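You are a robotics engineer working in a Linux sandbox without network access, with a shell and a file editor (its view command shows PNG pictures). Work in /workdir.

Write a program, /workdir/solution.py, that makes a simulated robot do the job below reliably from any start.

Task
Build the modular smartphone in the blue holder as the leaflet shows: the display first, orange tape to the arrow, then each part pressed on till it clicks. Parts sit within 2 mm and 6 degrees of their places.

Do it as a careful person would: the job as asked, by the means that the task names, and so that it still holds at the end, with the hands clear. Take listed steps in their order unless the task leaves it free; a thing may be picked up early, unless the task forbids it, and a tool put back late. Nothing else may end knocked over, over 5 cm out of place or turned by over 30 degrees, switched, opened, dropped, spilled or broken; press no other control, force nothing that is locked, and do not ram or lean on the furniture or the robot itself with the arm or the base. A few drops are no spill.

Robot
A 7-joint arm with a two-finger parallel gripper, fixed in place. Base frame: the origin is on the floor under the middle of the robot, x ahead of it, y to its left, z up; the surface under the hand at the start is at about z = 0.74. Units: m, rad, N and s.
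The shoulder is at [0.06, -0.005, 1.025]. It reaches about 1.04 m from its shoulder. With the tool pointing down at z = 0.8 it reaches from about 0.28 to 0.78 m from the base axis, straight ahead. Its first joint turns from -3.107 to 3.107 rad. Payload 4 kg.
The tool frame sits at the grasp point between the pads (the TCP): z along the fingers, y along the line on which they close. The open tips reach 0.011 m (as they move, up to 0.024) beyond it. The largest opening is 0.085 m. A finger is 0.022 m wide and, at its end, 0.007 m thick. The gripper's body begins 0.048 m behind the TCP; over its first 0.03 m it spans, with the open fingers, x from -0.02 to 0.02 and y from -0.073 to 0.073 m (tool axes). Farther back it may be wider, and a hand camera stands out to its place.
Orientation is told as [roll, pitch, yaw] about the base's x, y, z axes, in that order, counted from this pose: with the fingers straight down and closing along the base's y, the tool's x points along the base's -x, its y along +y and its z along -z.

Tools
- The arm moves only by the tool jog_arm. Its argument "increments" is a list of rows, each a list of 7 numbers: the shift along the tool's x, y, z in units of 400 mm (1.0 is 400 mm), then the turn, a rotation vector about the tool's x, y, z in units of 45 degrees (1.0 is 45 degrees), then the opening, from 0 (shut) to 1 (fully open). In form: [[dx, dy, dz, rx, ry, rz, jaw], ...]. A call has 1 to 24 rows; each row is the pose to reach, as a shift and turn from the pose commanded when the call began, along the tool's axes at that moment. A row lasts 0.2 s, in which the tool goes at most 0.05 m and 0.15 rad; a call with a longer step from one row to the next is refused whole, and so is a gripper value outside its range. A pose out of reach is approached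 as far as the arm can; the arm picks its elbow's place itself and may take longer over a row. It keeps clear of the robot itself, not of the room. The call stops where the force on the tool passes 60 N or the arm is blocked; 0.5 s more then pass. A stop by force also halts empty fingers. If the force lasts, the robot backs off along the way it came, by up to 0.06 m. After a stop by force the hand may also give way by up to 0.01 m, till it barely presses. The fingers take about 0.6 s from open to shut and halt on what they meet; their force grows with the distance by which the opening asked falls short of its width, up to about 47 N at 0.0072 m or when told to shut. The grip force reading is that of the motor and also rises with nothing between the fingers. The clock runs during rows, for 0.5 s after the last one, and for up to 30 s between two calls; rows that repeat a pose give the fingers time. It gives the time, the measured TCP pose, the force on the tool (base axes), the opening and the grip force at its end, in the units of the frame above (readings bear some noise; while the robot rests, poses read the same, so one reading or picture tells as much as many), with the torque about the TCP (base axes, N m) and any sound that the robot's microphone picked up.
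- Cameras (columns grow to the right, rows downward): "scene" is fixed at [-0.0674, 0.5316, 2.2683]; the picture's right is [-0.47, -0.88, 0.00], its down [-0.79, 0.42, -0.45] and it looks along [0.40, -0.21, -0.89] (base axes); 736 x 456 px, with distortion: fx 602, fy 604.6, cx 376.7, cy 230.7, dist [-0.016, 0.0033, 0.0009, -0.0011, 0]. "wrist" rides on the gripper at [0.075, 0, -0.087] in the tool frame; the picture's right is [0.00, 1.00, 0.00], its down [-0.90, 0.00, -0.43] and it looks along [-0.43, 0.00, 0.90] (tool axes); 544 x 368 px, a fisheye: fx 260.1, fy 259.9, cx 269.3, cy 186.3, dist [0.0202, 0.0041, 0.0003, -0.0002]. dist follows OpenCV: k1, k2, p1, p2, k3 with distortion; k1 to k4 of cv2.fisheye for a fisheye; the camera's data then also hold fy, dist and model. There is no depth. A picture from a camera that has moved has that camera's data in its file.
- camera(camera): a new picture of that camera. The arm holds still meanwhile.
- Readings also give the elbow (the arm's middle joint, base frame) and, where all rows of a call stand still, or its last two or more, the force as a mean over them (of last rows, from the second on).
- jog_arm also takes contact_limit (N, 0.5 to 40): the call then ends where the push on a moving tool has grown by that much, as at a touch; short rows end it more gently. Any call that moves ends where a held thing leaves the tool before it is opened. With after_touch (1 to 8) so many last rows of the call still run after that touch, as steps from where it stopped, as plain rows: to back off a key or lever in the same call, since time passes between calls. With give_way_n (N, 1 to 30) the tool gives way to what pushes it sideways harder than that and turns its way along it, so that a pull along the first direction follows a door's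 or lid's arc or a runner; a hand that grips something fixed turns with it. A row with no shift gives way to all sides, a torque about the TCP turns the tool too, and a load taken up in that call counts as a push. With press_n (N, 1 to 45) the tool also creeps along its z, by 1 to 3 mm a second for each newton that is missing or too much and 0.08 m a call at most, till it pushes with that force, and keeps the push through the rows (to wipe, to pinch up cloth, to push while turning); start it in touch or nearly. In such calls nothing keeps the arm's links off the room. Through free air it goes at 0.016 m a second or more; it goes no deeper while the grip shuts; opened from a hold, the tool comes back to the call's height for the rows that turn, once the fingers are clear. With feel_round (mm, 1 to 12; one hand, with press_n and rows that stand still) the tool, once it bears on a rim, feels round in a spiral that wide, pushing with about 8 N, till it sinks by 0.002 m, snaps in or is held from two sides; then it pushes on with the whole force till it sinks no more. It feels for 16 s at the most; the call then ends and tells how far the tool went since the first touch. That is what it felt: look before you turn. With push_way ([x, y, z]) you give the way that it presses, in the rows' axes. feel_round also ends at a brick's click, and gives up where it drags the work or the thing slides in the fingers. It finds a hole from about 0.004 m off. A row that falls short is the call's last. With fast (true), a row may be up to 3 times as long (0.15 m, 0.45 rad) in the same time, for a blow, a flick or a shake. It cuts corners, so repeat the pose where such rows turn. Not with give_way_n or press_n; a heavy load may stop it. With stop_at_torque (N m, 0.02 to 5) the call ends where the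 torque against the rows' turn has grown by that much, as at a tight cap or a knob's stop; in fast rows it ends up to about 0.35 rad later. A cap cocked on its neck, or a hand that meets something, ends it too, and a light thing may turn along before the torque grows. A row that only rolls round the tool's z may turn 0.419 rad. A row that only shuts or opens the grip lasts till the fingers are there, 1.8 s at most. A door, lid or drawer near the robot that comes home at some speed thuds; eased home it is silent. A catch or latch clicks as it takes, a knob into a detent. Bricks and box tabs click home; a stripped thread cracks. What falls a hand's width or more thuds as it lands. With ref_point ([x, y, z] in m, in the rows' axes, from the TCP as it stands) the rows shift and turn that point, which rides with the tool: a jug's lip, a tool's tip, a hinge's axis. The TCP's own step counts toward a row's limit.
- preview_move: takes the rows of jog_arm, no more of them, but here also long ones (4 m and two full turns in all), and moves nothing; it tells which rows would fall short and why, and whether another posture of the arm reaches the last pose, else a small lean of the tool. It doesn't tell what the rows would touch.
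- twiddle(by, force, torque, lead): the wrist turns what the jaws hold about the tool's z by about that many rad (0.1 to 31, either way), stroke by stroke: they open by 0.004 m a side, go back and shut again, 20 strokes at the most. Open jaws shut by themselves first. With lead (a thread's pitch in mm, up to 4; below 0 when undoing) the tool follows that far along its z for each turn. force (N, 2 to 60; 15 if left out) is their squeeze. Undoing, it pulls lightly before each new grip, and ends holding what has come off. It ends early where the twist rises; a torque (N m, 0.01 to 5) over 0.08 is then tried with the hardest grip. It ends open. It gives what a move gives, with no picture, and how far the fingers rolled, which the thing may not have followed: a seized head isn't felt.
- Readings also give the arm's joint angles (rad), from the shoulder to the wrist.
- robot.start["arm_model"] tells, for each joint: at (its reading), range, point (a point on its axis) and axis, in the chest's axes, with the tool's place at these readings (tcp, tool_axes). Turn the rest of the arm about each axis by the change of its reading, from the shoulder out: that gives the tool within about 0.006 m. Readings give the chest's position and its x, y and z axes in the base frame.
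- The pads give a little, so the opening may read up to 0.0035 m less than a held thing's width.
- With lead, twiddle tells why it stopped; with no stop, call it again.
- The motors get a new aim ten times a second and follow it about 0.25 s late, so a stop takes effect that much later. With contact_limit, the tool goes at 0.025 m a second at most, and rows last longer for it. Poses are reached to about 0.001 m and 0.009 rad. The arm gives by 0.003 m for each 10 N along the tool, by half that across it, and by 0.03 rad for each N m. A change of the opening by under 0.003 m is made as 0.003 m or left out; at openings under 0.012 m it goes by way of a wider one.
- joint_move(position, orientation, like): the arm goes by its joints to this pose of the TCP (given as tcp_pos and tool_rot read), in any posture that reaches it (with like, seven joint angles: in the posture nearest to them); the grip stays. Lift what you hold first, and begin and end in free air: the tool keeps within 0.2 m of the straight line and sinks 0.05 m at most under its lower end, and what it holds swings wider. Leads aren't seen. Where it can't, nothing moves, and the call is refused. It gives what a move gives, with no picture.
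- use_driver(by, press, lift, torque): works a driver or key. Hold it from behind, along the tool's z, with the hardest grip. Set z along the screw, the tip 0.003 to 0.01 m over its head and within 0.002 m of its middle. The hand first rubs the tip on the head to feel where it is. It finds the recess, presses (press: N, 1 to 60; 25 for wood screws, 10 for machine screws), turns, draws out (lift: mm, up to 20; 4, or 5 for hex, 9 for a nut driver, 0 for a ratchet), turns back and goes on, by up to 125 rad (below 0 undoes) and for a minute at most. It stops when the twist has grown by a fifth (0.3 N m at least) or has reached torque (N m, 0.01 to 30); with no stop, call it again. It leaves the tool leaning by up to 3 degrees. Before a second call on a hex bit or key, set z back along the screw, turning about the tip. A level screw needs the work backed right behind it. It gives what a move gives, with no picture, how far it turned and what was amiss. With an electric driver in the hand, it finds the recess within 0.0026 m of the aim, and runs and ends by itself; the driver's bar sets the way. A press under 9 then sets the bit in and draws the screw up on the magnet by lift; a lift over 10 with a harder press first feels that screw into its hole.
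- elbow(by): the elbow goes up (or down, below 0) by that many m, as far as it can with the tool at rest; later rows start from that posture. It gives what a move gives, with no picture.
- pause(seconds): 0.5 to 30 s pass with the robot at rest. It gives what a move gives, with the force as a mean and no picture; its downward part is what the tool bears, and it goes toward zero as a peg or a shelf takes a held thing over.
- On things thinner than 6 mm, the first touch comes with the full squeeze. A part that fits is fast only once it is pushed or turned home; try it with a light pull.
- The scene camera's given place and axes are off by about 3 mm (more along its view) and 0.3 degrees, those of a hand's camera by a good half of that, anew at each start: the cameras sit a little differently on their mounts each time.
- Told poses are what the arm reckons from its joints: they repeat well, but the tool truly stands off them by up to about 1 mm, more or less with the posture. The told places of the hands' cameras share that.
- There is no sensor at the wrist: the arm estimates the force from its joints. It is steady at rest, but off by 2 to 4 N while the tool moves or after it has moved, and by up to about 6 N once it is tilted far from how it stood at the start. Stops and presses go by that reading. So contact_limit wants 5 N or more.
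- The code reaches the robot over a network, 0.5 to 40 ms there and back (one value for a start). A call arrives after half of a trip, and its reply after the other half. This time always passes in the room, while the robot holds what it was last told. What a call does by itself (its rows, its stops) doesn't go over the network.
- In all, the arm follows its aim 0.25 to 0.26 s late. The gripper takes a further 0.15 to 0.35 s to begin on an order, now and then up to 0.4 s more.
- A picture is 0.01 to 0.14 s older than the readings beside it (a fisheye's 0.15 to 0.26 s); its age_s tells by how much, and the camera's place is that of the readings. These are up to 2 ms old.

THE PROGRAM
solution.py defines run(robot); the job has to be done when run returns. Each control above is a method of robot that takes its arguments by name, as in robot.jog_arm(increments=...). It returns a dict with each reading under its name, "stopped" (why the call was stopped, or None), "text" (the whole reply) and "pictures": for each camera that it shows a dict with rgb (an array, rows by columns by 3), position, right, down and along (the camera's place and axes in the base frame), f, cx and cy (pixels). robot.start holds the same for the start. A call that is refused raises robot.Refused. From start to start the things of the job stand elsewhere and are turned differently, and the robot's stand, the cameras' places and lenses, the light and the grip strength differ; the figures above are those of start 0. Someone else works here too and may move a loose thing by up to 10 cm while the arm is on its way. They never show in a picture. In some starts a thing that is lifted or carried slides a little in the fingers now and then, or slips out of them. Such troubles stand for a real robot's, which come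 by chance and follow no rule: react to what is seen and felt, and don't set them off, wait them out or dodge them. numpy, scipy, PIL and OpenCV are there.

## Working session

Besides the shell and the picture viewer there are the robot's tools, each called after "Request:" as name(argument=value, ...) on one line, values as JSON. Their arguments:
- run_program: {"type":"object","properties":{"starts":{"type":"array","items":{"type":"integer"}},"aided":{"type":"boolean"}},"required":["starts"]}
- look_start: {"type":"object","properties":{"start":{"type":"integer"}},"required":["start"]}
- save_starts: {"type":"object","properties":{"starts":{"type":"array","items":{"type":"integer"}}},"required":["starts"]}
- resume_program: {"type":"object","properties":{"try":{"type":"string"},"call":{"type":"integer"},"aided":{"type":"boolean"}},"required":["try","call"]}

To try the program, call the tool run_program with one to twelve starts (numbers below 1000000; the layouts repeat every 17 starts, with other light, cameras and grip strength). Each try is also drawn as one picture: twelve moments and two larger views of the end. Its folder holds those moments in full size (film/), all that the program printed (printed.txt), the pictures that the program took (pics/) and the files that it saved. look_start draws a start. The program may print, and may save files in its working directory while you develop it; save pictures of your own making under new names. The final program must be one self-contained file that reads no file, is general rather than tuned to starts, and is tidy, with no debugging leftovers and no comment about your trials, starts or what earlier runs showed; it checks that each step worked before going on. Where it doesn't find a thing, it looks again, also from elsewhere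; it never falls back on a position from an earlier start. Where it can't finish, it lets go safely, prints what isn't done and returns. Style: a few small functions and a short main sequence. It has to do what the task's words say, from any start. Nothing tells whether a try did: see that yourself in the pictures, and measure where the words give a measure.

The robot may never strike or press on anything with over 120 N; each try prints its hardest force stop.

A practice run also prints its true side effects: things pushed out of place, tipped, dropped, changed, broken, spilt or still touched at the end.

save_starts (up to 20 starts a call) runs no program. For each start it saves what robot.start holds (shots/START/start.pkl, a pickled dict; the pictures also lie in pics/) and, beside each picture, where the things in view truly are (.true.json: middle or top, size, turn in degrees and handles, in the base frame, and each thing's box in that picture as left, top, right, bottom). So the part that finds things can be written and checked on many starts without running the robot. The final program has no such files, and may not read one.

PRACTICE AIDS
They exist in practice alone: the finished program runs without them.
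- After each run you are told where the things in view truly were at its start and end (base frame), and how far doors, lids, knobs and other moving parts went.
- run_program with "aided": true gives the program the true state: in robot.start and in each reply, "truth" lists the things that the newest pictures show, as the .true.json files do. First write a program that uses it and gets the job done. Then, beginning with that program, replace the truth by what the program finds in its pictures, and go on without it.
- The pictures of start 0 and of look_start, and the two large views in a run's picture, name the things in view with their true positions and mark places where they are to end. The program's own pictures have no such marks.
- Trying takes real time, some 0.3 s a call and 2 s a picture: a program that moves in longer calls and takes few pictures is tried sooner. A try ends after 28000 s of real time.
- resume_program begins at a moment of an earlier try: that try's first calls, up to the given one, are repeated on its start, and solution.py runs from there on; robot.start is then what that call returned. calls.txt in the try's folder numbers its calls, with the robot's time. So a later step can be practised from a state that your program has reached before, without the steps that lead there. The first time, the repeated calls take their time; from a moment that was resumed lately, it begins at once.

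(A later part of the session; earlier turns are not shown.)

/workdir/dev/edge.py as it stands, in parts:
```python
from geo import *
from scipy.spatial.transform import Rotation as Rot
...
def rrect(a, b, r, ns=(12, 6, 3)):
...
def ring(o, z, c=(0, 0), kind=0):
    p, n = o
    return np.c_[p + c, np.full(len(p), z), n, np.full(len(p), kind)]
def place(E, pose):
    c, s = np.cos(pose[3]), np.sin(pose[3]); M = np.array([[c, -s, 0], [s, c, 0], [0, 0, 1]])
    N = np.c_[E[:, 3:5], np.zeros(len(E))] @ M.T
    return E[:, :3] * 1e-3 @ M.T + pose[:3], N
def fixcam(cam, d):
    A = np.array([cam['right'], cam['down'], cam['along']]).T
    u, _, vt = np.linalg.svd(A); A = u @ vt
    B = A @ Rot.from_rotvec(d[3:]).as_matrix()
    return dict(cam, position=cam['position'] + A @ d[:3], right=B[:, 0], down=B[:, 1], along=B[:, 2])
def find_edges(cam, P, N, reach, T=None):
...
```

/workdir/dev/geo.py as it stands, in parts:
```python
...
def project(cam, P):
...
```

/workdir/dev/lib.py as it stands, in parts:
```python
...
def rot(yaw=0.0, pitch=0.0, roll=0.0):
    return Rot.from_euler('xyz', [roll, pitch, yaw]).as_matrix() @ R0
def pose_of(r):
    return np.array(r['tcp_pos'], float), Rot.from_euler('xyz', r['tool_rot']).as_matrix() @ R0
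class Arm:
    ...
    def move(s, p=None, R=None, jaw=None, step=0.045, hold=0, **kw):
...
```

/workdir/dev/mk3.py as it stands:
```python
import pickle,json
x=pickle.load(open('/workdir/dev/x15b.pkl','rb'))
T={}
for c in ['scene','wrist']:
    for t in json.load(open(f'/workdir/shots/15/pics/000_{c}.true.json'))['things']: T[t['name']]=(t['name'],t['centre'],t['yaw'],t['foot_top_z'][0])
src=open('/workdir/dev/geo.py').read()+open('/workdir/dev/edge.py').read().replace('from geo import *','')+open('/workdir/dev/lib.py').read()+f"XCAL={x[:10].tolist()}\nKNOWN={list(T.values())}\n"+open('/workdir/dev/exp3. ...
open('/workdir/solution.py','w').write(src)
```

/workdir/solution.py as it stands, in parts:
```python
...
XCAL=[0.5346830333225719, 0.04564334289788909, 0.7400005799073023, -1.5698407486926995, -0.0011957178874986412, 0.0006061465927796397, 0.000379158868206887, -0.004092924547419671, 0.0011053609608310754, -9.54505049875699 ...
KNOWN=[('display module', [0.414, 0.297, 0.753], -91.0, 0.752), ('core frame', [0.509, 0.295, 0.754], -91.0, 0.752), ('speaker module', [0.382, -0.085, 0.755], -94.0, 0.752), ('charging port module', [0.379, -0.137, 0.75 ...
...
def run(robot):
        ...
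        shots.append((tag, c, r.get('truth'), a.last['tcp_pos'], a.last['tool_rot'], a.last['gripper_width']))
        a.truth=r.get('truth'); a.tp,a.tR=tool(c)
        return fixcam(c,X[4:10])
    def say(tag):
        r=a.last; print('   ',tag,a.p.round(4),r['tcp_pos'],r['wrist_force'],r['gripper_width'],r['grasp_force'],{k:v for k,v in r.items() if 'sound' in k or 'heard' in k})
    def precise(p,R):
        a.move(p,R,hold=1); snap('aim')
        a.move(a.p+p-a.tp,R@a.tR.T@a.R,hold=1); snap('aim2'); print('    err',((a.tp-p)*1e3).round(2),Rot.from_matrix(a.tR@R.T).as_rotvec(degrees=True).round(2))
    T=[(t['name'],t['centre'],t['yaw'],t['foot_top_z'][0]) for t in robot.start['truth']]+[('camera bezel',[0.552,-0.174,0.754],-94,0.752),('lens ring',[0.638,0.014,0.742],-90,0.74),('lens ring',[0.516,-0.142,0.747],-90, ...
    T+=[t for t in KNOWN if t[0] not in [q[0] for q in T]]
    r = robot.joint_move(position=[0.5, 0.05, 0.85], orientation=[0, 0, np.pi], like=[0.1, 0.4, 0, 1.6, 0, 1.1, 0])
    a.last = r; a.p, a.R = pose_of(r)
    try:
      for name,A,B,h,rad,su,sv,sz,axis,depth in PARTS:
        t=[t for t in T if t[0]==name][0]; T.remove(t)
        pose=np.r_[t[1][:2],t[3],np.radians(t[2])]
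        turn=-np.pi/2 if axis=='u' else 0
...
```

View /workdir/view/a.png

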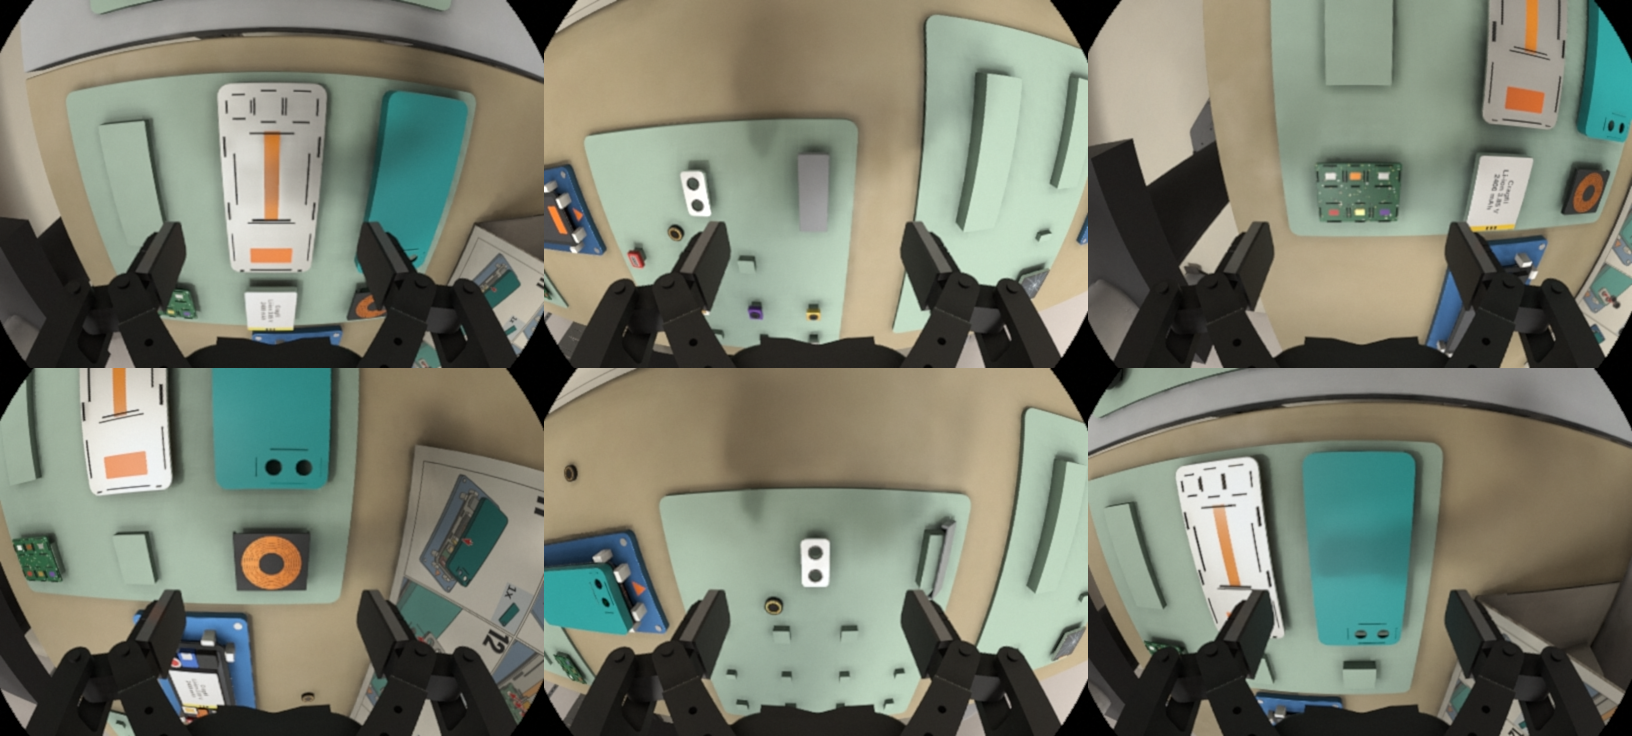

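View /workdir/view/b.png

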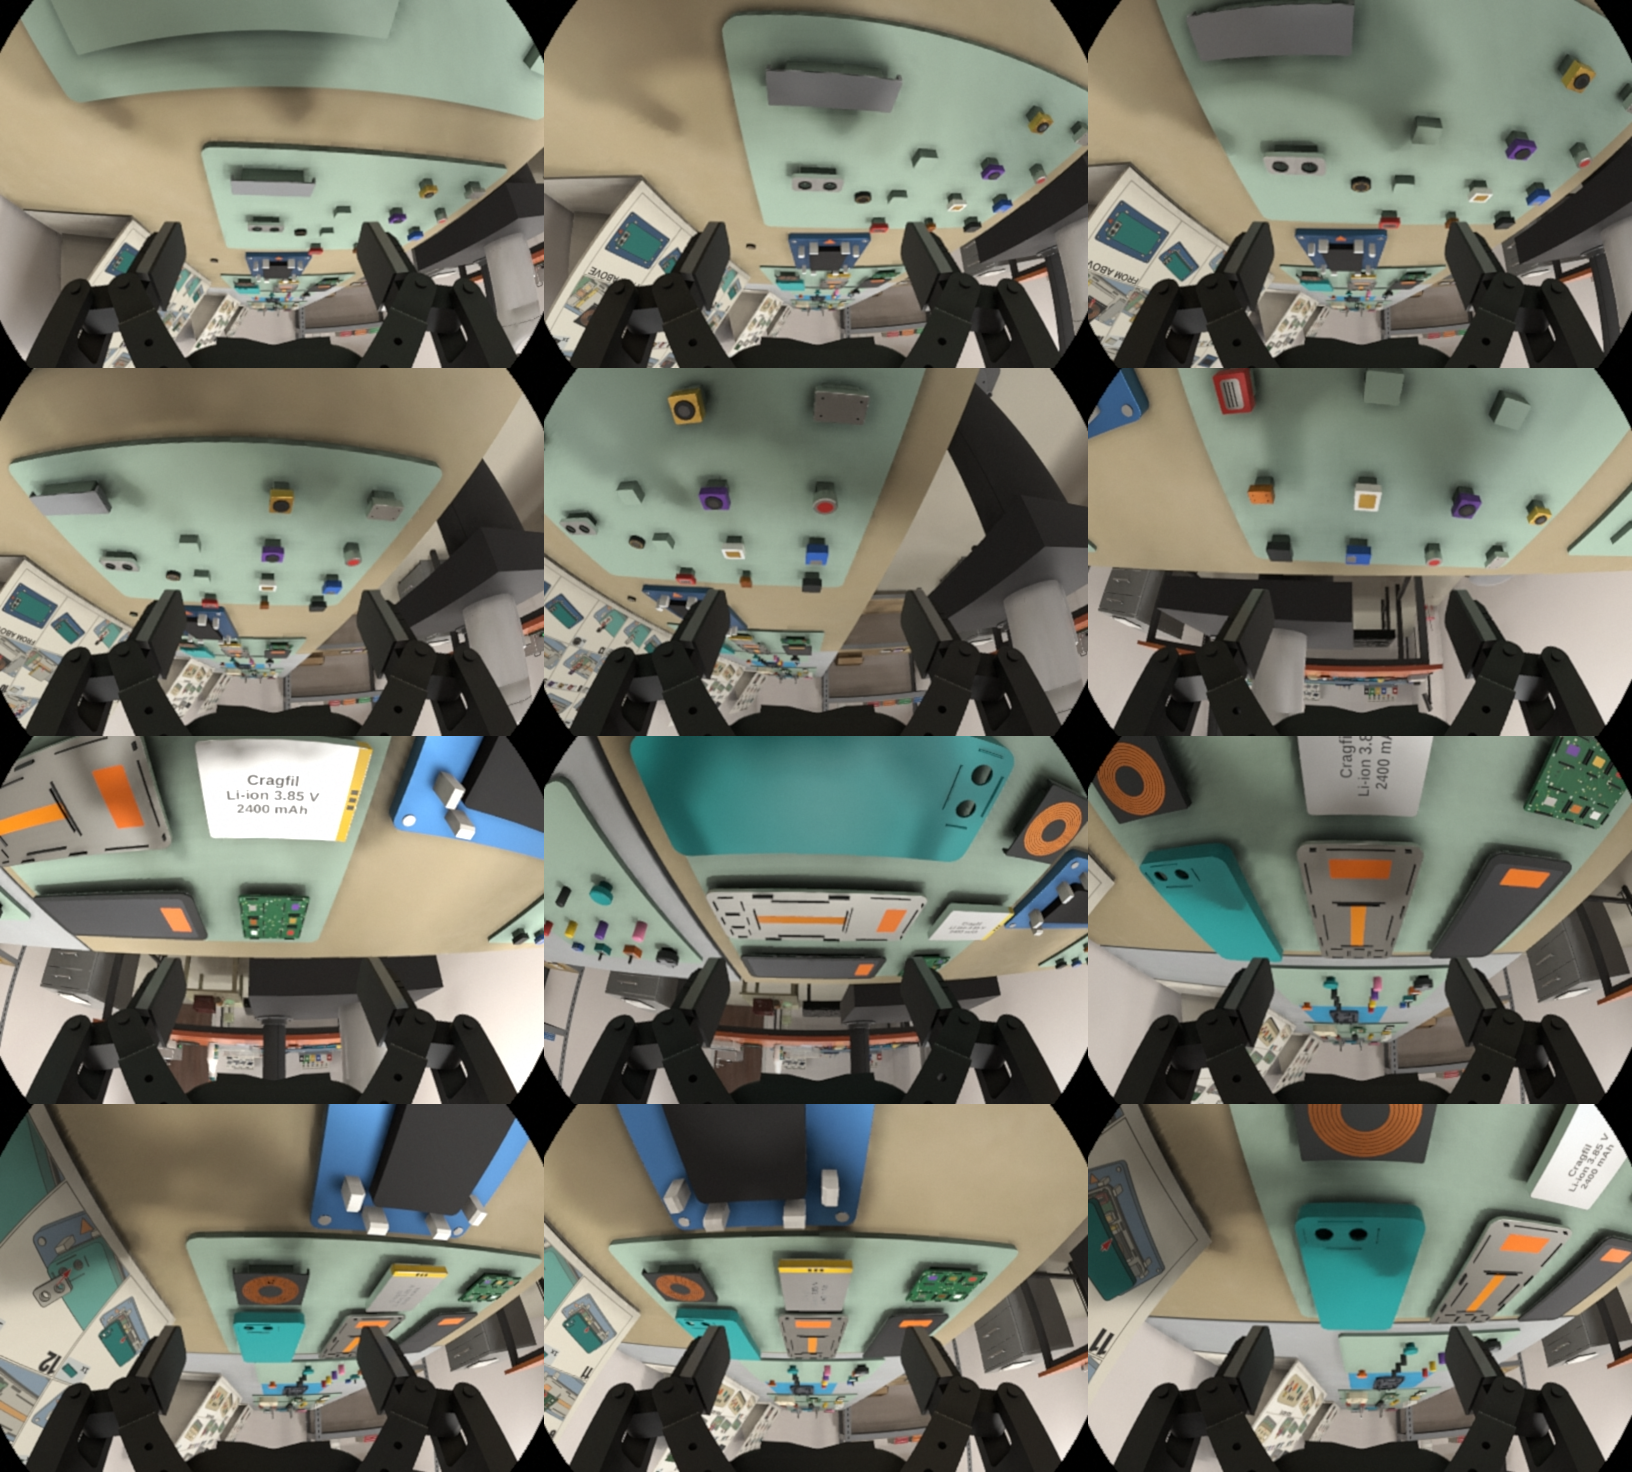

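```bash
cd /workdir; cat > dev/exp4.py <<'EOF'
np.set_printoptions(suppress=True, precision=2, linewidth=200)
th=np.arcsin(0.43); MOUNT=np.array([[0,1,0],[-np.cos(th),0,-np.sin(th)],[-np.sin(th),0,np.cos(th)]]).T
def tool(c):
    A=np.array([c['right'],c['down'],c['along']]).T; u,_,vt=np.linalg.svd(A); R=u@vt@MOUNT.T
    return c['position']-R@[0.0751,0,-0.0874],R
def run(robot):
    a = Arm(robot); log=[]
    r = robot.joint_move(position=[0.5, 0.05, 0.85], orientation=[0, 0, np.pi], like=[0.1, 0.4, 0, 1.6, 0, 1.1, 0])
    a.last = r; a.p, a.R = pose_of(r)
    def rec(tag,cam=False):
        p,R=pose_of(a.last); c=tool(robot.camera(camera='wrist')['pictures']['wrist']) if cam else None
        log.append((tag,a.p.copy(),a.R.copy(),p,R,c,a.last['joint angles'],a.last['wrist_force']))
        return p,R
    rng=np.random.default_rng(0)
    for k in range(8):
        g=np.array([rng.uniform(0.45,0.68),rng.uniform(-0.1,0.3),0.82]); G=rot(np.pi if k%2 else -np.pi/2)
        a.move(g+[0,0,0.03],G); a.move(g,G,hold=1); rec('arrive',True)
        a.move(hold=3); p,R=rec('hold')
        for i in range(5):
            a.move(a.p+g-p,G@R.T@a.R,hold=1); p,R=rec('corr',i==4)
        for i in range(6):
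            a.move(a.p+[0,0,-0.002]); p,R=rec('down')
        for d in [(1,0,0)]*3+[(-1,0,0)]*3+[(0,1,0)]*3+[(0,-1,0)]*3:
            if k<4: a.move(a.p+np.array(d)*0.0005); rec('side')
    pickle.dump(log,open('log.pkl','wb'))
EOF
cat dev/lib.py dev/exp4.py > solution.py
```

```text
(no output)
```

Request:
run_program(starts=[15])

```text
start 15: the program ran to its end; ended at 159 s after 177 calls; force stops 0; side effects: none; picture: runs/008_start15/film.png
truly, at the start (base frame, m): display module middle [0.414, 0.297, 0.753], turned -91.0 degrees; core frame middle [0.509, 0.295, 0.754], turned -91.0 degrees; speaker module middle [0.382, -0.085, 0.755], turned -94.0 degrees; charging port module middle [0.379, -0.137, 0.755], turned -94.0 degrees; vibration motor middle [0.375, -0.188, 0.755], turned -94.0 degrees; module bracket middle [0.546, -0.252, 0.754], turned -94.0 degrees; logic board middle [0.412, 0.183, 0.753], turned -91.0 degrees; processor shield middle [0.372, -0.24, 0.754], turned -94.0 degrees; radio shield middle [0.437, -0.088, 0.754], turned -94.0 degrees; sim holder middle [0.434, -0.14, 0.754], turned -94.0 degrees; wide camera middle [0.43, -0.192, 0.754], turned -94.0 degrees; zoom camera middle [0.427, -0.244, 0.754], turned -94.0 degrees; earpiece module middle [0.492, -0.092, 0.754], turned -94.0 degrees; slim battery middle [0.507, 0.181, 0.755], turned -91.0 degrees; charging coil middle [0.602, 0.18, 0.754], turned -91.0 degrees; teal back shell middle [0.604, 0.294, 0.755], turned -91.0 degrees
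truly, at the end (base frame, m): display module middle [0.414, 0.297, 0.753], turned -91.0 degrees; core frame middle [0.509, 0.295, 0.754], turned -91.0 degrees; speaker module middle [0.382, -0.085, 0.755], turned -94.0 degrees; charging port module middle [0.379, -0.137, 0.755], turned -94.0 degrees; module bracket middle [0.546, -0.252, 0.754], turned -94.0 degrees; logic board middle [0.412, 0.183, 0.753], turned -91.0 degrees; processor shield middle [0.372, -0.24, 0.754], turned -94.0 degrees; sim holder middle [0.434, -0.14, 0.754], turned -94.0 degrees; earpiece module middle [0.492, -0.092, 0.754], turned -94.0 degrees; slim battery middle [0.507, 0.181, 0.755], turned -91.0 degrees; charging coil middle [0.602, 0.18, 0.754], turned -91.0 degrees; teal back shell middle [0.604, 0.294, 0.755], turned -91.0 degrees; camera bezel middle [0.552, -0.174, 0.754], turned -94.0 degrees; lens ring middle [0.638, 0.014, 0.742], turned 115.0 degrees; lens ring middle [0.516, -0.142, 0.747], turned 4.0 degrees; phone leaflet middle [0.789, 0.045, 0.873], turned -90.0 degrees
```

```bash
cd /workdir; cat > dev/t4.py <<'EOF'
import pickle,numpy as np
from scipy.spatial.transform import Rotation as Rot
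np.set_printoptions(suppress=True, precision=2, linewidth=200,sign=' ',floatmode='fixed')
L=pickle.load(open('runs/008_start15/log.pkl','rb'))
n=0
for tag,cp,cR,p,R,c,j,f in L:
    if tag=='arrive': g=cp; G=cR; n+=1; print('---',g)
    if n>3: break
    s='%-6s cmd %s meas %s  err %s rot %s'%(tag,(cp-g)*1e3,(p-g)*1e3,(p-cp)*1e3,Rot.from_matrix(R@G.T).as_rotvec(degrees=True))
    if c: s+=' cam-tcp %s %s'%((c[0]-p)*1e3,Rot.from_matrix(c[1]@R.T).as_rotvec(degrees=True))
    print(s)
print([((c[0]-p)*1e3).round(2).tolist() for tag,cp,cR,p,R,c,j,f in L if c])
EOF
python3 dev/t4.py
```

```text
--- [ 0.60  0.01  0.82]
arrive cmd [ 0.00  0.00  0.00] meas [ 0.90  0.89  0.30]  err [ 0.90  0.89  0.30] rot [-0.23 -0.00  0.27] cam-tcp [-0.50  0.54  0.23] [ 0.06 -0.01  0.09]
hold   cmd [ 0.00  0.00  0.00] meas [ 0.90  0.79  0.60]  err [ 0.90  0.79  0.60] rot [-0.11 -0.11  0.27]
corr   cmd [-0.90 -0.79 -0.60] meas [-0.00 -0.11  0.60]  err [ 0.90  0.67  1.20] rot [-0.11 -0.11  0.27]
corr   cmd [-0.90 -0.67 -1.20] meas [-0.00 -0.01 -0.30]  err [ 0.90  0.66  0.90] rot [-0.11  0.00 -0.18]
corr   cmd [-0.90 -0.66 -0.90] meas [ 0.10 -0.41 -0.20]  err [ 1.00  0.24  0.70] rot [ 0.40 -0.00 -0.18]
corr   cmd [-1.00 -0.24 -0.70] meas [ 0.10  0.39 -0.10]  err [ 1.09  0.63  0.60] rot [-0.17 -0.11  0.22]
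corr   cmd [-1.09 -0.63 -0.60] meas [ 0.10  0.09 -0.20]  err [ 1.19  0.71  0.40] rot [-0.11 -0.11  0.22] cam-tcp [-0.33  1.02  0.06] [-0.00  0.05 -0.01]
down   cmd [-1.09 -0.63 -2.60] meas [-0.40 -0.21 -2.10]  err [ 0.69  0.41  0.50] rot [ 0.17  0.29 -0.30]
down   cmd [-1.09 -0.63 -4.60] meas [-0.60 -0.21 -4.30]  err [ 0.49  0.41  0.30] rot [ 0.11  0.23 -0.18]
down   cmd [-1.09 -0.63 -6.60] meas [-0.40 -0.21 -6.00]  err [ 0.69  0.41  0.60] rot [ 0.11  0.23 -0.18]
down   cmd [-1.09 -0.63 -8.60] meas [-0.50 -0.21 -8.30]  err [ 0.59  0.41  0.30] rot [ 0.11  0.23 -0.18]
down   cmd [ -1.09  -0.63 -10.60] meas [-0.30 -0.31 -9.30]  err [ 0.79  0.31  1.30] rot [ 0.11  0.23 -0.18]
down   cmd [ -1.09  -0.63 -12.60] meas [ -0.40  -0.01 -12.00]  err [ 0.69  0.61  0.60] rot [ 0.11  0.23 -0.18]
side   cmd [ -0.59  -0.63 -12.60] meas [ -0.30   0.09 -12.10]  err [ 0.29  0.71  0.50] rot [ 0.11  0.23 -0.18]
side   cmd [ -0.09  -0.63 -12.60] meas [  0.50  -0.81 -12.00]  err [ 0.59 -0.19  0.60] rot [ 0.11  0.11 -0.18]
side   cmd [  0.41  -0.63 -12.60] meas [  1.10  -0.01 -12.10]  err [ 0.69  0.61  0.50] rot [ 0.11  0.17 -0.18]
side   cmd [ -0.09  -0.63 -12.60] meas [  1.00  -0.11 -12.20]  err [ 1.09  0.51  0.40] rot [ 0.11  0.17 -0.18]
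side   cmd [ -0.59  -0.63 -12.60] meas [ -0.40  -0.41 -12.00]  err [ 0.19  0.21  0.60] rot [ 0.11  0.17 -0.18]
side   cmd [ -1.09  -0.63 -12.60] meas [ -0.20  -0.31 -11.80]  err [ 0.89  0.31  0.80] rot [ 0.11  0.11 -0.18]
side   cmd [ -1.09  -0.13 -12.60] meas [ -0.30  -0.41 -11.90]  err [ 0.79 -0.29  0.70] rot [ 0.11  0.17 -0.18]
side   cmd [ -1.09   0.37 -12.60] meas [ -0.40   1.29 -12.10]  err [ 0.69  0.91  0.50] rot [ 0.11  0.17 -0.18]
side   cmd [ -1.09   0.87 -12.60] meas [ -0.40   1.09 -12.00]  err [ 0.69  0.21  0.60] rot [ 0.11  0.11 -0.18]
side   cmd [ -1.09   0.37 -12.60] meas [ -0.40   1.19 -12.00]  err [ 0.69  0.81  0.60] rot [ 0.11  0.11 -0.18]
side   cmd [ -1.09  -0.13 -12.60] meas [ -0.30  -0.31 -11.90]  err [ 0.79 -0.19  0.70] rot [ 0.11  0.11 -0.18]
side   cmd [ -1.09  -0.63 -12.60] meas [ -0.40  -0.21 -11.90]  err [ 0.69  0.41  0.70] rot [ 0.11  0.17 -0.18]
--- [ 0.46 -0.09  0.82]
arrive cmd [ 0.00  0.00  0.00] meas [ 1.08 -0.11  0.30]  err [ 1.08 -0.11  0.30] rot [ 0.00 -0.29  0.21] cam-tcp [-0.51  0.50  0.18] [-0.02 -0.04  0.08]
hold   cmd [ 0.00  0.00  0.00] meas [ 1.08 -0.21  0.20]  err [ 1.08 -0.21  0.20] rot [ 0.00 -0.40  0.21]
corr   cmd [-1.08  0.21 -0.20] meas [ 0.18  0.39  0.30]  err [ 1.25  0.18  0.50] rot [-0.12  0.29  0.21]
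corr   cmd [-1.25 -0.18 -0.50] meas [-0.12 -0.41 -0.80]  err [ 1.13 -0.23 -0.30] rot [ 0.29 -0.00 -0.32]
corr   cmd [-1.13  0.23  0.30] meas [-0.42 -0.21  0.30]  err [ 0.70 -0.44  0.00] rot [ 0.00 -0.40  0.21]
corr   cmd [-0.70  0.44 -0.00] meas [ 0.48  0.39  0.30]  err [ 1.18 -0.06  0.30] rot [-0.12  0.40  0.21]
corr   cmd [-1.18  0.06 -0.30] meas [-0.12 -0.31  0.10]  err [ 1.06 -0.37  0.40] rot [-0.11 -0.11 -0.21] cam-tcp [-0.17  0.59 -0.01] [ 0.04  0.03  0.05]
down   cmd [-1.18  0.06 -2.30] meas [-0.32 -0.51 -2.40]  err [ 0.86 -0.57 -0.10] rot [-0.11 -0.11 -0.21]
down   cmd [-1.18  0.06 -4.30] meas [-0.12 -0.41 -4.20]  err [ 1.06 -0.47  0.10] rot [-0.11 -0.11 -0.21]
down   cmd [-1.18  0.06 -6.30] meas [-0.32 -0.11 -6.60]  err [ 0.86 -0.17 -0.30] rot [-0.11 -0.11 -0.21]
down   cmd [-1.18  0.06 -8.30] meas [-0.32 -0.41 -8.60]  err [ 0.86 -0.47 -0.30] rot [-0.11 -0.11 -0.21]
down   cmd [ -1.18   0.06 -10.30] meas [ -0.12  -0.51 -10.10]  err [ 1.06 -0.57  0.20] rot [-0.11 -0.11 -0.21]
down   cmd [ -1.18   0.06 -12.30] meas [ -0.42  -0.31 -11.80]  err [ 0.76 -0.37  0.50] rot [-0.11 -0.11 -0.21]
side   cmd [ -0.68   0.06 -12.30] meas [ -0.22  -0.31 -11.90]  err [ 0.46 -0.37  0.40] rot [-0.11 -0.11 -0.21]
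side   cmd [ -0.18   0.06 -12.30] meas [  1.48  -0.31 -12.00]  err [ 1.66 -0.37  0.30] rot [-0.11 -0.11 -0.21]
side   cmd [  0.32   0.06 -12.30] meas [  1.18  -0.21 -12.00]  err [ 0.86 -0.27  0.30] rot [-0.11 -0.11 -0.21]
side   cmd [ -0.18   0.06 -12.30] meas [  1.28  -0.31 -12.00]  err [ 1.46 -0.37  0.30] rot [-0.11 -0.11 -0.21]
side   cmd [ -0.68   0.06 -12.30] meas [  0.58  -0.41 -11.70]  err [ 1.26 -0.47  0.60] rot [-0.12 -0.23 -0.21]
side   cmd [ -1.18   0.06 -12.30] meas [  0.48  -0.31 -12.00]  err [ 1.66 -0.37  0.30] rot [-0.11 -0.11 -0.21]
side   cmd [ -1.18   0.56 -12.30] meas [ -0.32   0.49 -12.00]  err [ 0.86 -0.07  0.30] rot [-0.11 -0.11 -0.21]
side   cmd [ -1.18   1.06 -12.30] meas [ -0.22   0.39 -12.00]  err [ 0.96 -0.67  0.30] rot [-0.11 -0.11 -0.21]
side   cmd [ -1.18   1.56 -12.30] meas [  0.48   1.19 -12.20]  err [ 1.66 -0.37  0.10] rot [-0.11 -0.11 -0.21]
side   cmd [ -1.18   1.06 -12.30] meas [  0.38   1.09 -12.30]  err [ 1.56  0.03  0.00] rot [-0.11 -0.11 -0.21]
side   cmd [ -1.18   0.56 -12.30] meas [ -0.52   0.49 -11.90]  err [ 0.66 -0.07  0.40] rot [-0.11 -0.11 -0.21]
side   cmd [ -1.18   0.06 -12.30] meas [ -0.42   0.49 -11.90]  err [ 0.76  0.43  0.40] rot [-0.11 -0.11 -0.21]
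--- [ 0.64  0.27  0.82]
arrive cmd [ 0.00  0.00  0.00] meas [-0.55 -0.00  0.70]  err [-0.55 -0.00  0.70] rot [ 0.00 -0.23  0.33] cam-tcp [-0.19  0.76  0.05] [ 0.04  0.05 -0.00]
hold   cmd [ 0.00  0.00  0.00] meas [-0.45  0.20  1.10]  err [-0.45  0.20  1.10] rot [ 0.12 -0.23  0.33]
corr   cmd [ 0.45 -0.20 -1.10] meas [-0.15  0.10 -0.10]  err [-0.60  0.30  1.00] rot [-0.23  0.00 -0.07]
corr   cmd [ 0.60 -0.30 -1.00] meas [-0.05 -0.00  0.30]  err [-0.66  0.29  1.30] rot [-0.23  0.00 -0.07]
corr   cmd [ 0.66 -0.29 -1.30] meas [-0.05  0.20 -1.20]  err [-0.71  0.49  0.10] rot [ 0.29 -0.00 -0.13]
corr   cmd [ 0.71 -0.49 -0.10] meas [-0.15  0.20  0.50]  err [-0.86  0.69  0.60] rot [ 0.29 -0.00 -0.13]
corr   cmd [ 0.86 -0.69 -0.60] meas [ 0.05 -0.00  0.10]  err [-0.81  0.69  0.70] rot [-0.40 -0.06  0.50] cam-tcp [-0.03  0.59  0.13] [ 0.00  0.00  0.01]
down   cmd [ 0.86 -0.69 -2.60] meas [ 0.25 -0.10 -2.30]  err [-0.61  0.59  0.30] rot [-0.40 -0.00  0.50]
down   cmd [ 0.86 -0.69 -4.60] meas [ 0.35  0.10 -3.70]  err [-0.51  0.79  0.90] rot [-0.40 -0.06  0.50]
down   cmd [ 0.86 -0.69 -6.60] meas [ 0.25  0.30 -6.00]  err [-0.61  0.99  0.60] rot [-0.40 -0.06  0.50]
down   cmd [ 0.86 -0.69 -8.60] meas [ 0.25 -0.00 -7.30]  err [-0.61  0.69  1.30] rot [-0.40 -0.00  0.50]
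down   cmd [  0.86  -0.69 -10.60] meas [ 0.05 -0.10 -9.70]  err [-0.81  0.59  0.90] rot [-0.40 -0.00  0.50]
down   cmd [  0.86  -0.69 -12.60] meas [  0.25   0.10 -12.20]  err [-0.61  0.79  0.40] rot [-0.40 -0.00  0.50]
side   cmd [  1.36  -0.69 -12.60] meas [  1.15  -0.40 -11.70]  err [-0.21  0.29  0.90] rot [-0.40 -0.06  0.39]
side   cmd [  1.86  -0.69 -12.60] meas [  0.95  -0.30 -12.00]  err [-0.91  0.39  0.60] rot [-0.40 -0.06  0.50]
side   cmd [  2.36  -0.69 -12.60] meas [  1.45   0.10 -12.00]  err [-0.91  0.79  0.60] rot [-0.40 -0.00  0.50]
side   cmd [  1.86  -0.69 -12.60] meas [  1.55  -0.00 -11.60]  err [-0.31  0.69  1.00] rot [-0.40 -0.06  0.50]
side   cmd [  1.36  -0.69 -12.60] meas [  1.55  -0.00 -11.60]  err [ 0.19  0.69  1.00] rot [-0.40 -0.06  0.50]
side   cmd [  0.86  -0.69 -12.60] meas [  0.05  -0.20 -11.80]  err [-0.81  0.49  0.80] rot [-0.40 -0.06  0.50]
side   cmd [  0.86  -0.19 -12.60] meas [  0.15  -0.20 -11.70]  err [-0.71 -0.01  0.90] rot [-0.40 -0.06  0.50]
side   cmd [  0.86   0.31 -12.60] meas [  0.85   0.70 -11.70]  err [-0.01  0.39  0.90] rot [-0.40 -0.06  0.50]
side   cmd [  0.86   0.81 -12.60] meas [ -0.15   1.60 -12.10]  err [-1.01  0.79  0.50] rot [-0.40 -0.06  0.50]
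side   cmd [  0.86   0.31 -12.60] meas [  0.95   0.70 -11.70]  err [ 0.09  0.39  0.90] rot [-0.40 -0.06  0.39]
side   cmd [  0.86  -0.19 -12.60] meas [  0.75   0.80 -11.90]  err [-0.11  0.99  0.70] rot [-0.40 -0.06  0.50]
side   cmd [  0.86  -0.69 -12.60] meas [ -0.25  -0.10 -11.80]  err [-1.11  0.59  0.80] rot [-0.40 -0.06  0.39]
--- [ 0.59  0.19  0.82]
[[-0.5, 0.54, 0.23], [-0.33, 1.02, 0.06], [-0.51, 0.5, 0.18], [-0.17, 0.59, -0.01], [-0.19, 0.76, 0.05], [-0.03, 0.59, 0.13], [-0.34, 0.83, -0.11], [-0.38, 0.77, 0.14], [-0.19, 0.55, -0.13], [-0.09, 0.65, 0.08], [-0.5, 0.67, 0.28], [-0.3, 0.58, 0.27], [-0.34, 0.93, 0.07], [0.13, 0.78, 0.12], [-0.17, 0.72, 0.13], [-0.17, 0.66, -0.29]]
```

```bash
cd /workdir; cat > dev/lib2.py <<'EOF'
import numpy as np, cv2, pickle
from scipy.spatial.transform import Rotation as Rot
np.set_printoptions(suppress=True, precision=2, linewidth=200)
R0 = np.diag([-1.0, 1.0, -1.0])
th=np.arcsin(0.43); MOUNT=np.array([[0,1,0],[-np.cos(th),0,-np.sin(th)],[-np.sin(th),0,np.cos(th)]]).T
def tool(c):
    A=np.array([c['right'],c['down'],c['along']]).T; u,_,vt=np.linalg.svd(A); R=u@vt@MOUNT.T
    return c['position']-R@[0.0751,0,-0.0874],R
def tip(w): return 0.011+np.sqrt(0.0575**2-(w/2-0.0055)**2)-0.044
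def rot(yaw=0.0, pitch=0.0, roll=0.0):
    return Rot.from_euler('xyz', [roll, pitch, yaw]).as_matrix() @ R0
def pose_of(r):
    return np.array(r['tcp_pos'], float), Rot.from_euler('xyz', r['tool_rot']).as_matrix() @ R0
KEYS=None
class Arm:
    def __init__(s, robot):
        s.r = robot; s.b=[]; s.jaw = 1.0; s.shots=[]; s.log=[]; s.sync(robot.start); s.heard=[]
    def sync(s,r):
        s.last=r; s.p,s.R=pose_of(r)
    def at(s):
        p,R=pose_of(s.last)
        return p+(np.mean(s.b,0) if s.b else 0),R
    def snap(s,tag):
        r = s.r.camera(camera='wrist'); c=r['pictures']['wrist']
        s.shots.append((tag, c, r.get('truth'), s.last['tcp_pos'], s.last['tool_rot'], s.last['gripper_width']))
        s.truth=r.get('truth'); s.b.append(tool(c)[0]-s.last['tcp_pos'])
        return c
    def rows(s, poses):
        out = []
        for p, R, j in poses:
            d = s.R.T @ (p - s.p) / 0.4
            w = Rot.from_matrix(s.R.T @ R).as_rotvec() / (np.pi / 4)
            out.append([*map(float, d), *map(float, w), float(j)])
        return out
    def move(s, p=None, R=None, jaw=None, step=0.045, hold=0, **kw):
        p = s.p if p is None else np.array(p, float); R = s.R if R is None else R
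        jaw = s.jaw if jaw is None else min(1,max(0,jaw/0.085))
        w = Rot.from_matrix(s.R.T @ R).as_rotvec()
        n = max(1, int(np.ceil(max(np.linalg.norm(p - s.p) / step, np.linalg.norm(w) / 0.14))))
        path = [(s.p + (p - s.p) * k / n, s.R @ Rot.from_rotvec(w * k / n).as_matrix(), jaw) for k in range(1, n + 1)]
        path += [path[-1]] * hold
        for i in range(0, len(path), 24):
            c = path[i:i + 24]
            s.last = s.r.jog_arm(increments=s.rows(c), **kw)
            s.p, s.R = c[-1][0], c[-1][1]
            s.log.append((s.p.copy(),s.R.copy(),jaw,{k:v for k,v in s.last.items() if k not in('truth','pictures')}))
            known=('stopped','text','time_s','tcp_pos','tool_rot','wrist_force','ft_torque','gripper_width','grasp_force','joint angles','elbow','truth','pictures')
            extra = [l for l in s.last['text'].split('\n') if l.split(':')[0] not in known and not l.startswith('joints allow')]
            if extra: print('   TEXT', extra)
            if s.last['stopped'] or 'commanded pose' in s.last['text']:
                s.sync(s.last); break
        s.jaw = jaw
        return s.last
    def settle(s,p,R,tol=0.0004,n=6):
        for i in range(n):
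            q,Q=s.at(); e=p-q; w=Rot.from_matrix(R@Q.T).as_rotvec()
            if np.abs(e).max()<tol and np.abs(w).max()<0.008: break
            s.move(s.p+0.8*e,Rot.from_rotvec(0.6*w*(np.abs(w)>0.004)).as_matrix()@s.R)
        return (s.at()[0]-p)*1e3
    def by(s,d,**kw): return s.move(s.p+d,**kw)
    def to(s,p,R=None,**kw):
        return s.move(s.p+p-s.at()[0],R,**kw)
EOF
cat > dev/exp5.py <<'EOF'
# name: a,b,h,r, seat u,v,z, axis, tip height over the part's bottom
PARTS=[('display module',134,60,3,7,0,0,0,'v',-2),('core frame',134,60,2.5,7,0,0,3,'v',-1.5),
 ('vibration motor',12,12,6,6,-54,-18,5.5,'u',2),('charging port module',16,14,6,1,-54,-2.1,5.5,'u',2),('speaker module',16,16,6,1.5,-54,16,5.5,'u',2),
 ('module bracket',18,53,5,1,-54,0,7.5,'u',0),('logic board',41,52,1.6,1,42.7,0,5.5,'v',-1.5),
 ('sim holder',12,14,5,1,29.9,-17,7,'u',1.5),('radio shield',12,9,5,1,29.9,-2.1,7,'u',1.5),('processor shield',12,18,5,1,29.9,15,7,'u',1.5),
 ('earpiece module',12,16,5,1,55.5,-16,7,'u',1.5),('zoom camera',12,11,5,1,55.5,1.1,7,'u',1.5),('wide camera',12,14,5,1,55.5,17,7,'u',1.5),
 ('slim battery',56,42,6,1,-10,0,5.5,'v',2),('charging coil',40,46,5,1,-12,0,7.5,'v',1.5),('teal back shell',134,60,10,7,0,0,5.5,'v',3),
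 ('camera bezel',17,33,4,3,55.5,9,15.5,'u',0),('lens ring',14,14,4,7,55.5,17,19.5,'u',0.8),('lens ring',14,14,4,7,55.5,1.1,19.5,'u',0.8)]
def run(robot):
    a = Arm(robot)
    X=np.array(XCAL); H=X[:4]
    def say(tag):
        r=a.last; print('   ',tag,r['wrist_force'],r['gripper_width'],r['grasp_force'])
    def truth(name):
        for q in a.truth or []:
            if q['name']==name:
                d=np.array(q['centre'])-H[:3]; print('    TRUTH',q['yaw'],q['tilt'],q['foot_top_z'],'uv',round(-d[1]*1e3,1),round(d[0]*1e3,1))
    T=[(t['name'],t['centre'],t['yaw'],t['foot_top_z'][0]) for t in robot.start['truth']]+[('camera bezel',[0.552,-0.174,0.754],-94,0.752),('lens ring',[0.638,0.014,0.742],-90,0.74),('lens ring',[0.516,-0.142,0.747],-90,0.745)]
    T+=[t for t in KNOWN if t[0] not in [q[0] for q in T]]
    a.sync(robot.joint_move(position=[0.5, 0.05, 0.85], orientation=[0, 0, np.pi], like=[0.1, 0.4, 0, 1.6, 0, 1.1, 0]))
    try:
      for name,A,B,h,rad,su,sv,sz,axis,low in PARTS[:NP]:
        t=[t for t in T if t[0]==name][0]; T.remove(t)
        pose=np.r_[t[1][:2],t[3],np.radians(t[2])]
        turn=-np.pi/2 if axis=='u' else 0
        w=(A if axis=='u' else B)*1e-3
        a.move([pose[0],pose[1],0.81],rot(pose[3]+turn),jaw=1.0,hold=2)
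        c=fixcam(a.snap('look '+name),X[4:10])
        E=np.vstack([ring(rrect(A,B,rad,(10,10,3 if rad>2 else 0)),h,kind=2),ring(rrect(A,B,rad,(10,10,3 if rad>2 else 0)),0 if name not in('module bracket','charging coil') else h-1,kind=1)])
        p0=pose.copy()
        for reach in(2.5,2,1.5):
            P,N=place(E,pose); facing=((c['position']-P)*N).sum(1)>0
            q,n,ok=find_edges(c,P,N,reach); ok&=np.where(E[:,5]==1,facing,~facing)
            s=least_squares(lambda y:np.r_[((project(c,place(E,np.r_[y[:2],pose[2],y[2]])[0])-q)*n).sum(1)[ok],(y[2]-p0[3])*30],pose[[0,1,3]],x_scale=[1e-3,1e-3,1e-2],loss='cauchy',f_scale=0.4)
            pose[[0,1,3]]=s.x
        print(name,'fit-truth',((pose-p0)*1e3).round(2),np.median(abs(s.fun)).round(2))
        R=rot(pose[3]+turn); g=np.r_[pose[:2],pose[2]+low*1e-3+tip(w)]
        a.move(g+[0,0,0.012],R,jaw=w+0.008,hold=3); a.settle(g+[0,0,0.012],R,0.001)
        a.to(g); e=a.settle(g,R); a.snap('pre')
        a.move(jaw=w-0.008,hold=4); gp,gR=tool(a.snap('gripped '+name)); off=gR.T@(pose[:3]-gp)
        print('    pre err',e,'gripped err',(gp-g)*1e3,a.last['gripper_width'],a.last['grasp_force'],a.last['wrist_force'])
        a.move([a.p[0],a.p[1],0.815],hold=1); a.snap('held '+name); say('held')
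        S=place(np.array([[su,sv,16+sz,0,0,0.]]),H)[0][0]
        R=rot(H[3]+turn); off[1]=0; g=S-R@off
        a.move([g[0],g[1],0.815],R,step=0.025)
        if a.last['stopped']: return
        a.move(g+[0,0,0.005]); e=a.settle(g+[0,0,0.005],R); a.snap('aim '+name)
        f0=np.array(a.last['wrist_force']); L=[]
        for k in range(7):
            r=a.by([0,0,-0.0015],hold=1); F=np.array(r['wrist_force'])-f0
            L.append('%s F%.0f'%(((a.at()[0]-g)*1e3).round(1),F[2]))
            if r['stopped'] or F[2]>6: break
        print('    set',' '.join(L))
        a.snap('set '+name); truth(name)
        a.by([0,0,0.002]); a.move(jaw=w+0.004,hold=3)
        a.move([a.p[0],a.p[1],0.81]); a.snap('placed '+name); truth(name)
        g=S+[0,0,h*1e-3+tip(0)]
        a.move(g+[0,0,0.012],jaw=0,hold=4); a.settle(g+[0,0,0.004],R); f0=np.array(a.last['wrist_force']); L=[]
        for k in range(14):
            r=a.by([-0.0000,0,-0.002],hold=1); F=np.array(r['wrist_force'])-f0
            L.append('%s F%s'%(((a.at()[0]-g)*1e3).round(1),F.round(0)))
            if r['stopped'] or F[2]>46 or 'click' in r['text']: break
        print('    press',' '.join(L))
        a.move(g+[0,0,0.005]);a.move([a.p[0],a.p[1],0.81],jaw=1,hold=2); a.snap('pressed '+name); truth(name)
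    finally:
        pickle.dump(a.shots, open('shots.pkl', 'wb')); pickle.dump(a.log, open('log.pkl', 'wb'))
EOF
cat > dev/mk5.py <<'EOF'
import pickle,json,sys
x=pickle.load(open('/workdir/dev/x15b.pkl','rb'))
T={}
for c in ['scene','wrist']:
    for t in json.load(open(f'/workdir/shots/15/pics/000_{c}.true.json'))['things']: T[t['name']]=(t['name'],t['centre'],t['yaw'],t['foot_top_z'][0])
src=open('/workdir/dev/geo.py').read()+open('/workdir/dev/edge.py').read().replace('from geo import *','')+open('/workdir/dev/lib2.py').read()+f"NP={sys.argv[2]}\nXCAL={x[:10].tolist()}\nKNOWN={list(T.values())}\n"+open(f'/workdir/dev/{sys.argv[1]}.py').read()
open('/workdir/solution.py','w').write(src)
EOF
python3 dev/mk5.py exp5 7
```

```text
(no output)
```

Request:
run_program(starts=[15], aided=true)

```text
start 15: the program ran to its end; ended at 306 s after 341 calls; force stops 3, the hardest at 60 N; side effects: none; picture: runs/009_start15/film.png
truly, at the start (base frame, m): display module middle [0.414, 0.297, 0.753], turned -91.0 degrees; core frame middle [0.509, 0.295, 0.754], turned -91.0 degrees; speaker module middle [0.382, -0.085, 0.755], turned -94.0 degrees; charging port module middle [0.379, -0.137, 0.755], turned -94.0 degrees; vibration motor middle [0.375, -0.188, 0.755], turned -94.0 degrees; module bracket middle [0.546, -0.252, 0.754], turned -94.0 degrees; logic board middle [0.412, 0.183, 0.753], turned -91.0 degrees; processor shield middle [0.372, -0.24, 0.754], turned -94.0 degrees; radio shield middle [0.437, -0.088, 0.754], turned -94.0 degrees; sim holder middle [0.434, -0.14, 0.754], turned -94.0 degrees; wide camera middle [0.43, -0.192, 0.754], turned -94.0 degrees; zoom camera middle [0.427, -0.244, 0.754], turned -94.0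 degrees; earpiece module middle [0.492, -0.092, 0.754], turned -94.0 degrees; slim battery middle [0.507, 0.181, 0.755], turned -91.0 degrees; charging coil middle [0.602, 0.18, 0.754], turned -91.0 degrees; teal back shell middle [0.604, 0.294, 0.755], turned -91.0 degrees
truly, at the end (base frame, m): display module middle [0.535, 0.045, 0.757], turned -90.0 degrees; core frame middle [0.535, 0.045, 0.762], turned -90.0 degrees; module bracket middle [0.536, 0.099, 0.768], turned -87.0 degrees; logic board middle [0.535, 0.003, 0.764], turned -91.0 degrees; sim holder middle [0.434, -0.14, 0.754], turned -94.0 degrees; wide camera middle [0.43, -0.192, 0.754], turned -94.0 degrees; earpiece module middle [0.492, -0.092, 0.754], turned -94.0 degrees; slim battery middle [0.507, 0.181, 0.755], turned -91.0 degrees; charging coil middle [0.602, 0.18, 0.754], turned -91.0 degrees; teal back shell middle [0.604, 0.294, 0.755], turned -91.0 degrees; camera bezel middle [0.552, -0.174, 0.754], turned -94.0 degrees; lens ring middle [0.638, 0.014, 0.742], turned 115.0 degrees; lens ring middle [0.516, -0.142, 0.747], turned 4.0 degrees; module parts board middle [0.472, -0.169, 0.748], turned -94.0 degrees; phone leaflet middle [0.789, 0.045, 0.873], turned -90.0 degrees; housing parts board middle [0.508, 0.255, 0.749], turned -91.0 degrees
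chest axes: [[1.0, 0.0, 0.0004], [0.0, 1.0, 0.0], [-0.0004, 0.0, 1.0]]', 'stops so far: 3, the hardest at 60 N']
   TEXT ['chest position: [-0.0004, -0.0001, 1.0248]', 'chest axes: [[1.0, 0.0, 0.0004], [0.0, 1.0, 0.0], [-0.0004, 0.0, 1.0]]', 'stops so far: 3, the hardest at 60 N']
   TEXT ['chest position: [-0.0005, -0.0001, 1.0248]', 'chest axes: [[1.0, 0.0, 0.0005], [0.0, 1.0, 0.0], [-0.0005, 0.0, 1.0]]', 'stops so far: 3, the hardest at 60 N']
   TEXT ['chest position: [-0.0005, -0.0001, 1.0248]', 'chest axes: [[1.0, 0.0, 0.0006], [0.0, 1.0, 0.0], [-0.0006, 0.0, 1.0]]', 'heard: snap', 'stops so far: 3, the hardest at 60 N']
   TEXT ['chest position: [-0.0007, -0.0, 1.0248]', 'chest axes: [[1.0, 0.0, 0.0007], [0.0, 1.0, 0.0], [-0.0007, 0.0, 1.0]]', 'stops so far: 3, the hardest at 60 N']
   TEXT ['chest position: [-0.0007, -0.0, 1.0248]', 'chest axes: [[1.0, 0.0, 0.0008], [0.0, 1.0, 0.0], [-0.0008, 0.0, 1.0]]', 'stops so far: 3, the hardest at 60 N']
   TEXT ['chest position: [-0.0008, -0.0, 1.0248]', 'chest axes: [[1.0, 0.0, 0.0009], [0.0, 1.0, 0.0], [-0.0009, 0.0, 1.0]]', 'stops so far: 3, the hardest at 60 N']
   TEXT ['chest position: [-0.0009, -0.0, 1.0248]', 'chest axes: [[1.0, 0.0, 0.001], [0.0, 1.0, 0.0], [-0.001, 0.0, 1.0]]', 'stops so far: 3, the hardest at 60 N']
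   TEXT ['chest position: [-0.001, -0.0, 1.0248]', 'chest axes: [[1.0, 0.0, 0.0011], [0.0, 1.0, 0.0], [-0.0011, 0.0, 1.0]]', 'stops so far: 3, the hardest at 60 N']
   TEXT ['chest position: [-0.0011, -0.0, 1.0248]', 'chest axes: [[1.0, 0.0, 0.0012], [0.0, 1.0, 0.0], [-0.0012, 0.0, 1.0]]', 'stops so far: 3, the hardest at 60 N']
    press [ 0.  -0.6  2.8] F[-0. -0.  3.] [ 0.  -0.3  2.6] F[-0. -1.  7.] [ 0.5 -0.5  2.7] F[-2. -0. 10.] [ 0.6 -0.4  2.6] F[-2. -1. 12.] [ 0.6 -0.3  2.5] F[-4. -1. 16.] [ 0.5 -0.4  2.4] F[-4. -1. 20.] [ 0.6 -0.3  2.2] F[-6. -2. 24.] [-0.2 -0.7  0.4] F[-8. -1. 26.] [-0.1 -0.7  0.3] F[-10.  -1.  31.] [-0.1 -0.7  0.3] F[-11.  -1.  33.] [-0.1 -0.7  0.2] F[-12.  -1.  37.] [-0.1 -0.7  0.2] F[-14.  -1.  41.] [-0.1 -0.7  0.2] F[-15.  -1.  45.] [-0.1 -0.7  0.1] F[-16.  -1.  49.]
   TEXT ['chest position: [-0.0001, 0.0, 1.0248]', 'chest axes: [[1.0, 0.0, 0.0], [0.0, 1.0, 0.0], [0.0, 0.0, 1.0]]', 'stops so far: 3, the hardest at 60 N']
   TEXT ['mean force: [-0.94, 2.24, 0.59]', 'chest position: [-0.0001, 0.0, 1.0248]', 'chest axes: [[1.0, 0.0, 0.0], [0.0, 1.0, 0.0], [0.0, 0.0, 1.0]]', 'stops so far: 3, the hardest at 60 N']
    TRUTH -91.0 0 [0.762, 0.765] uv 42.6 0.3
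```

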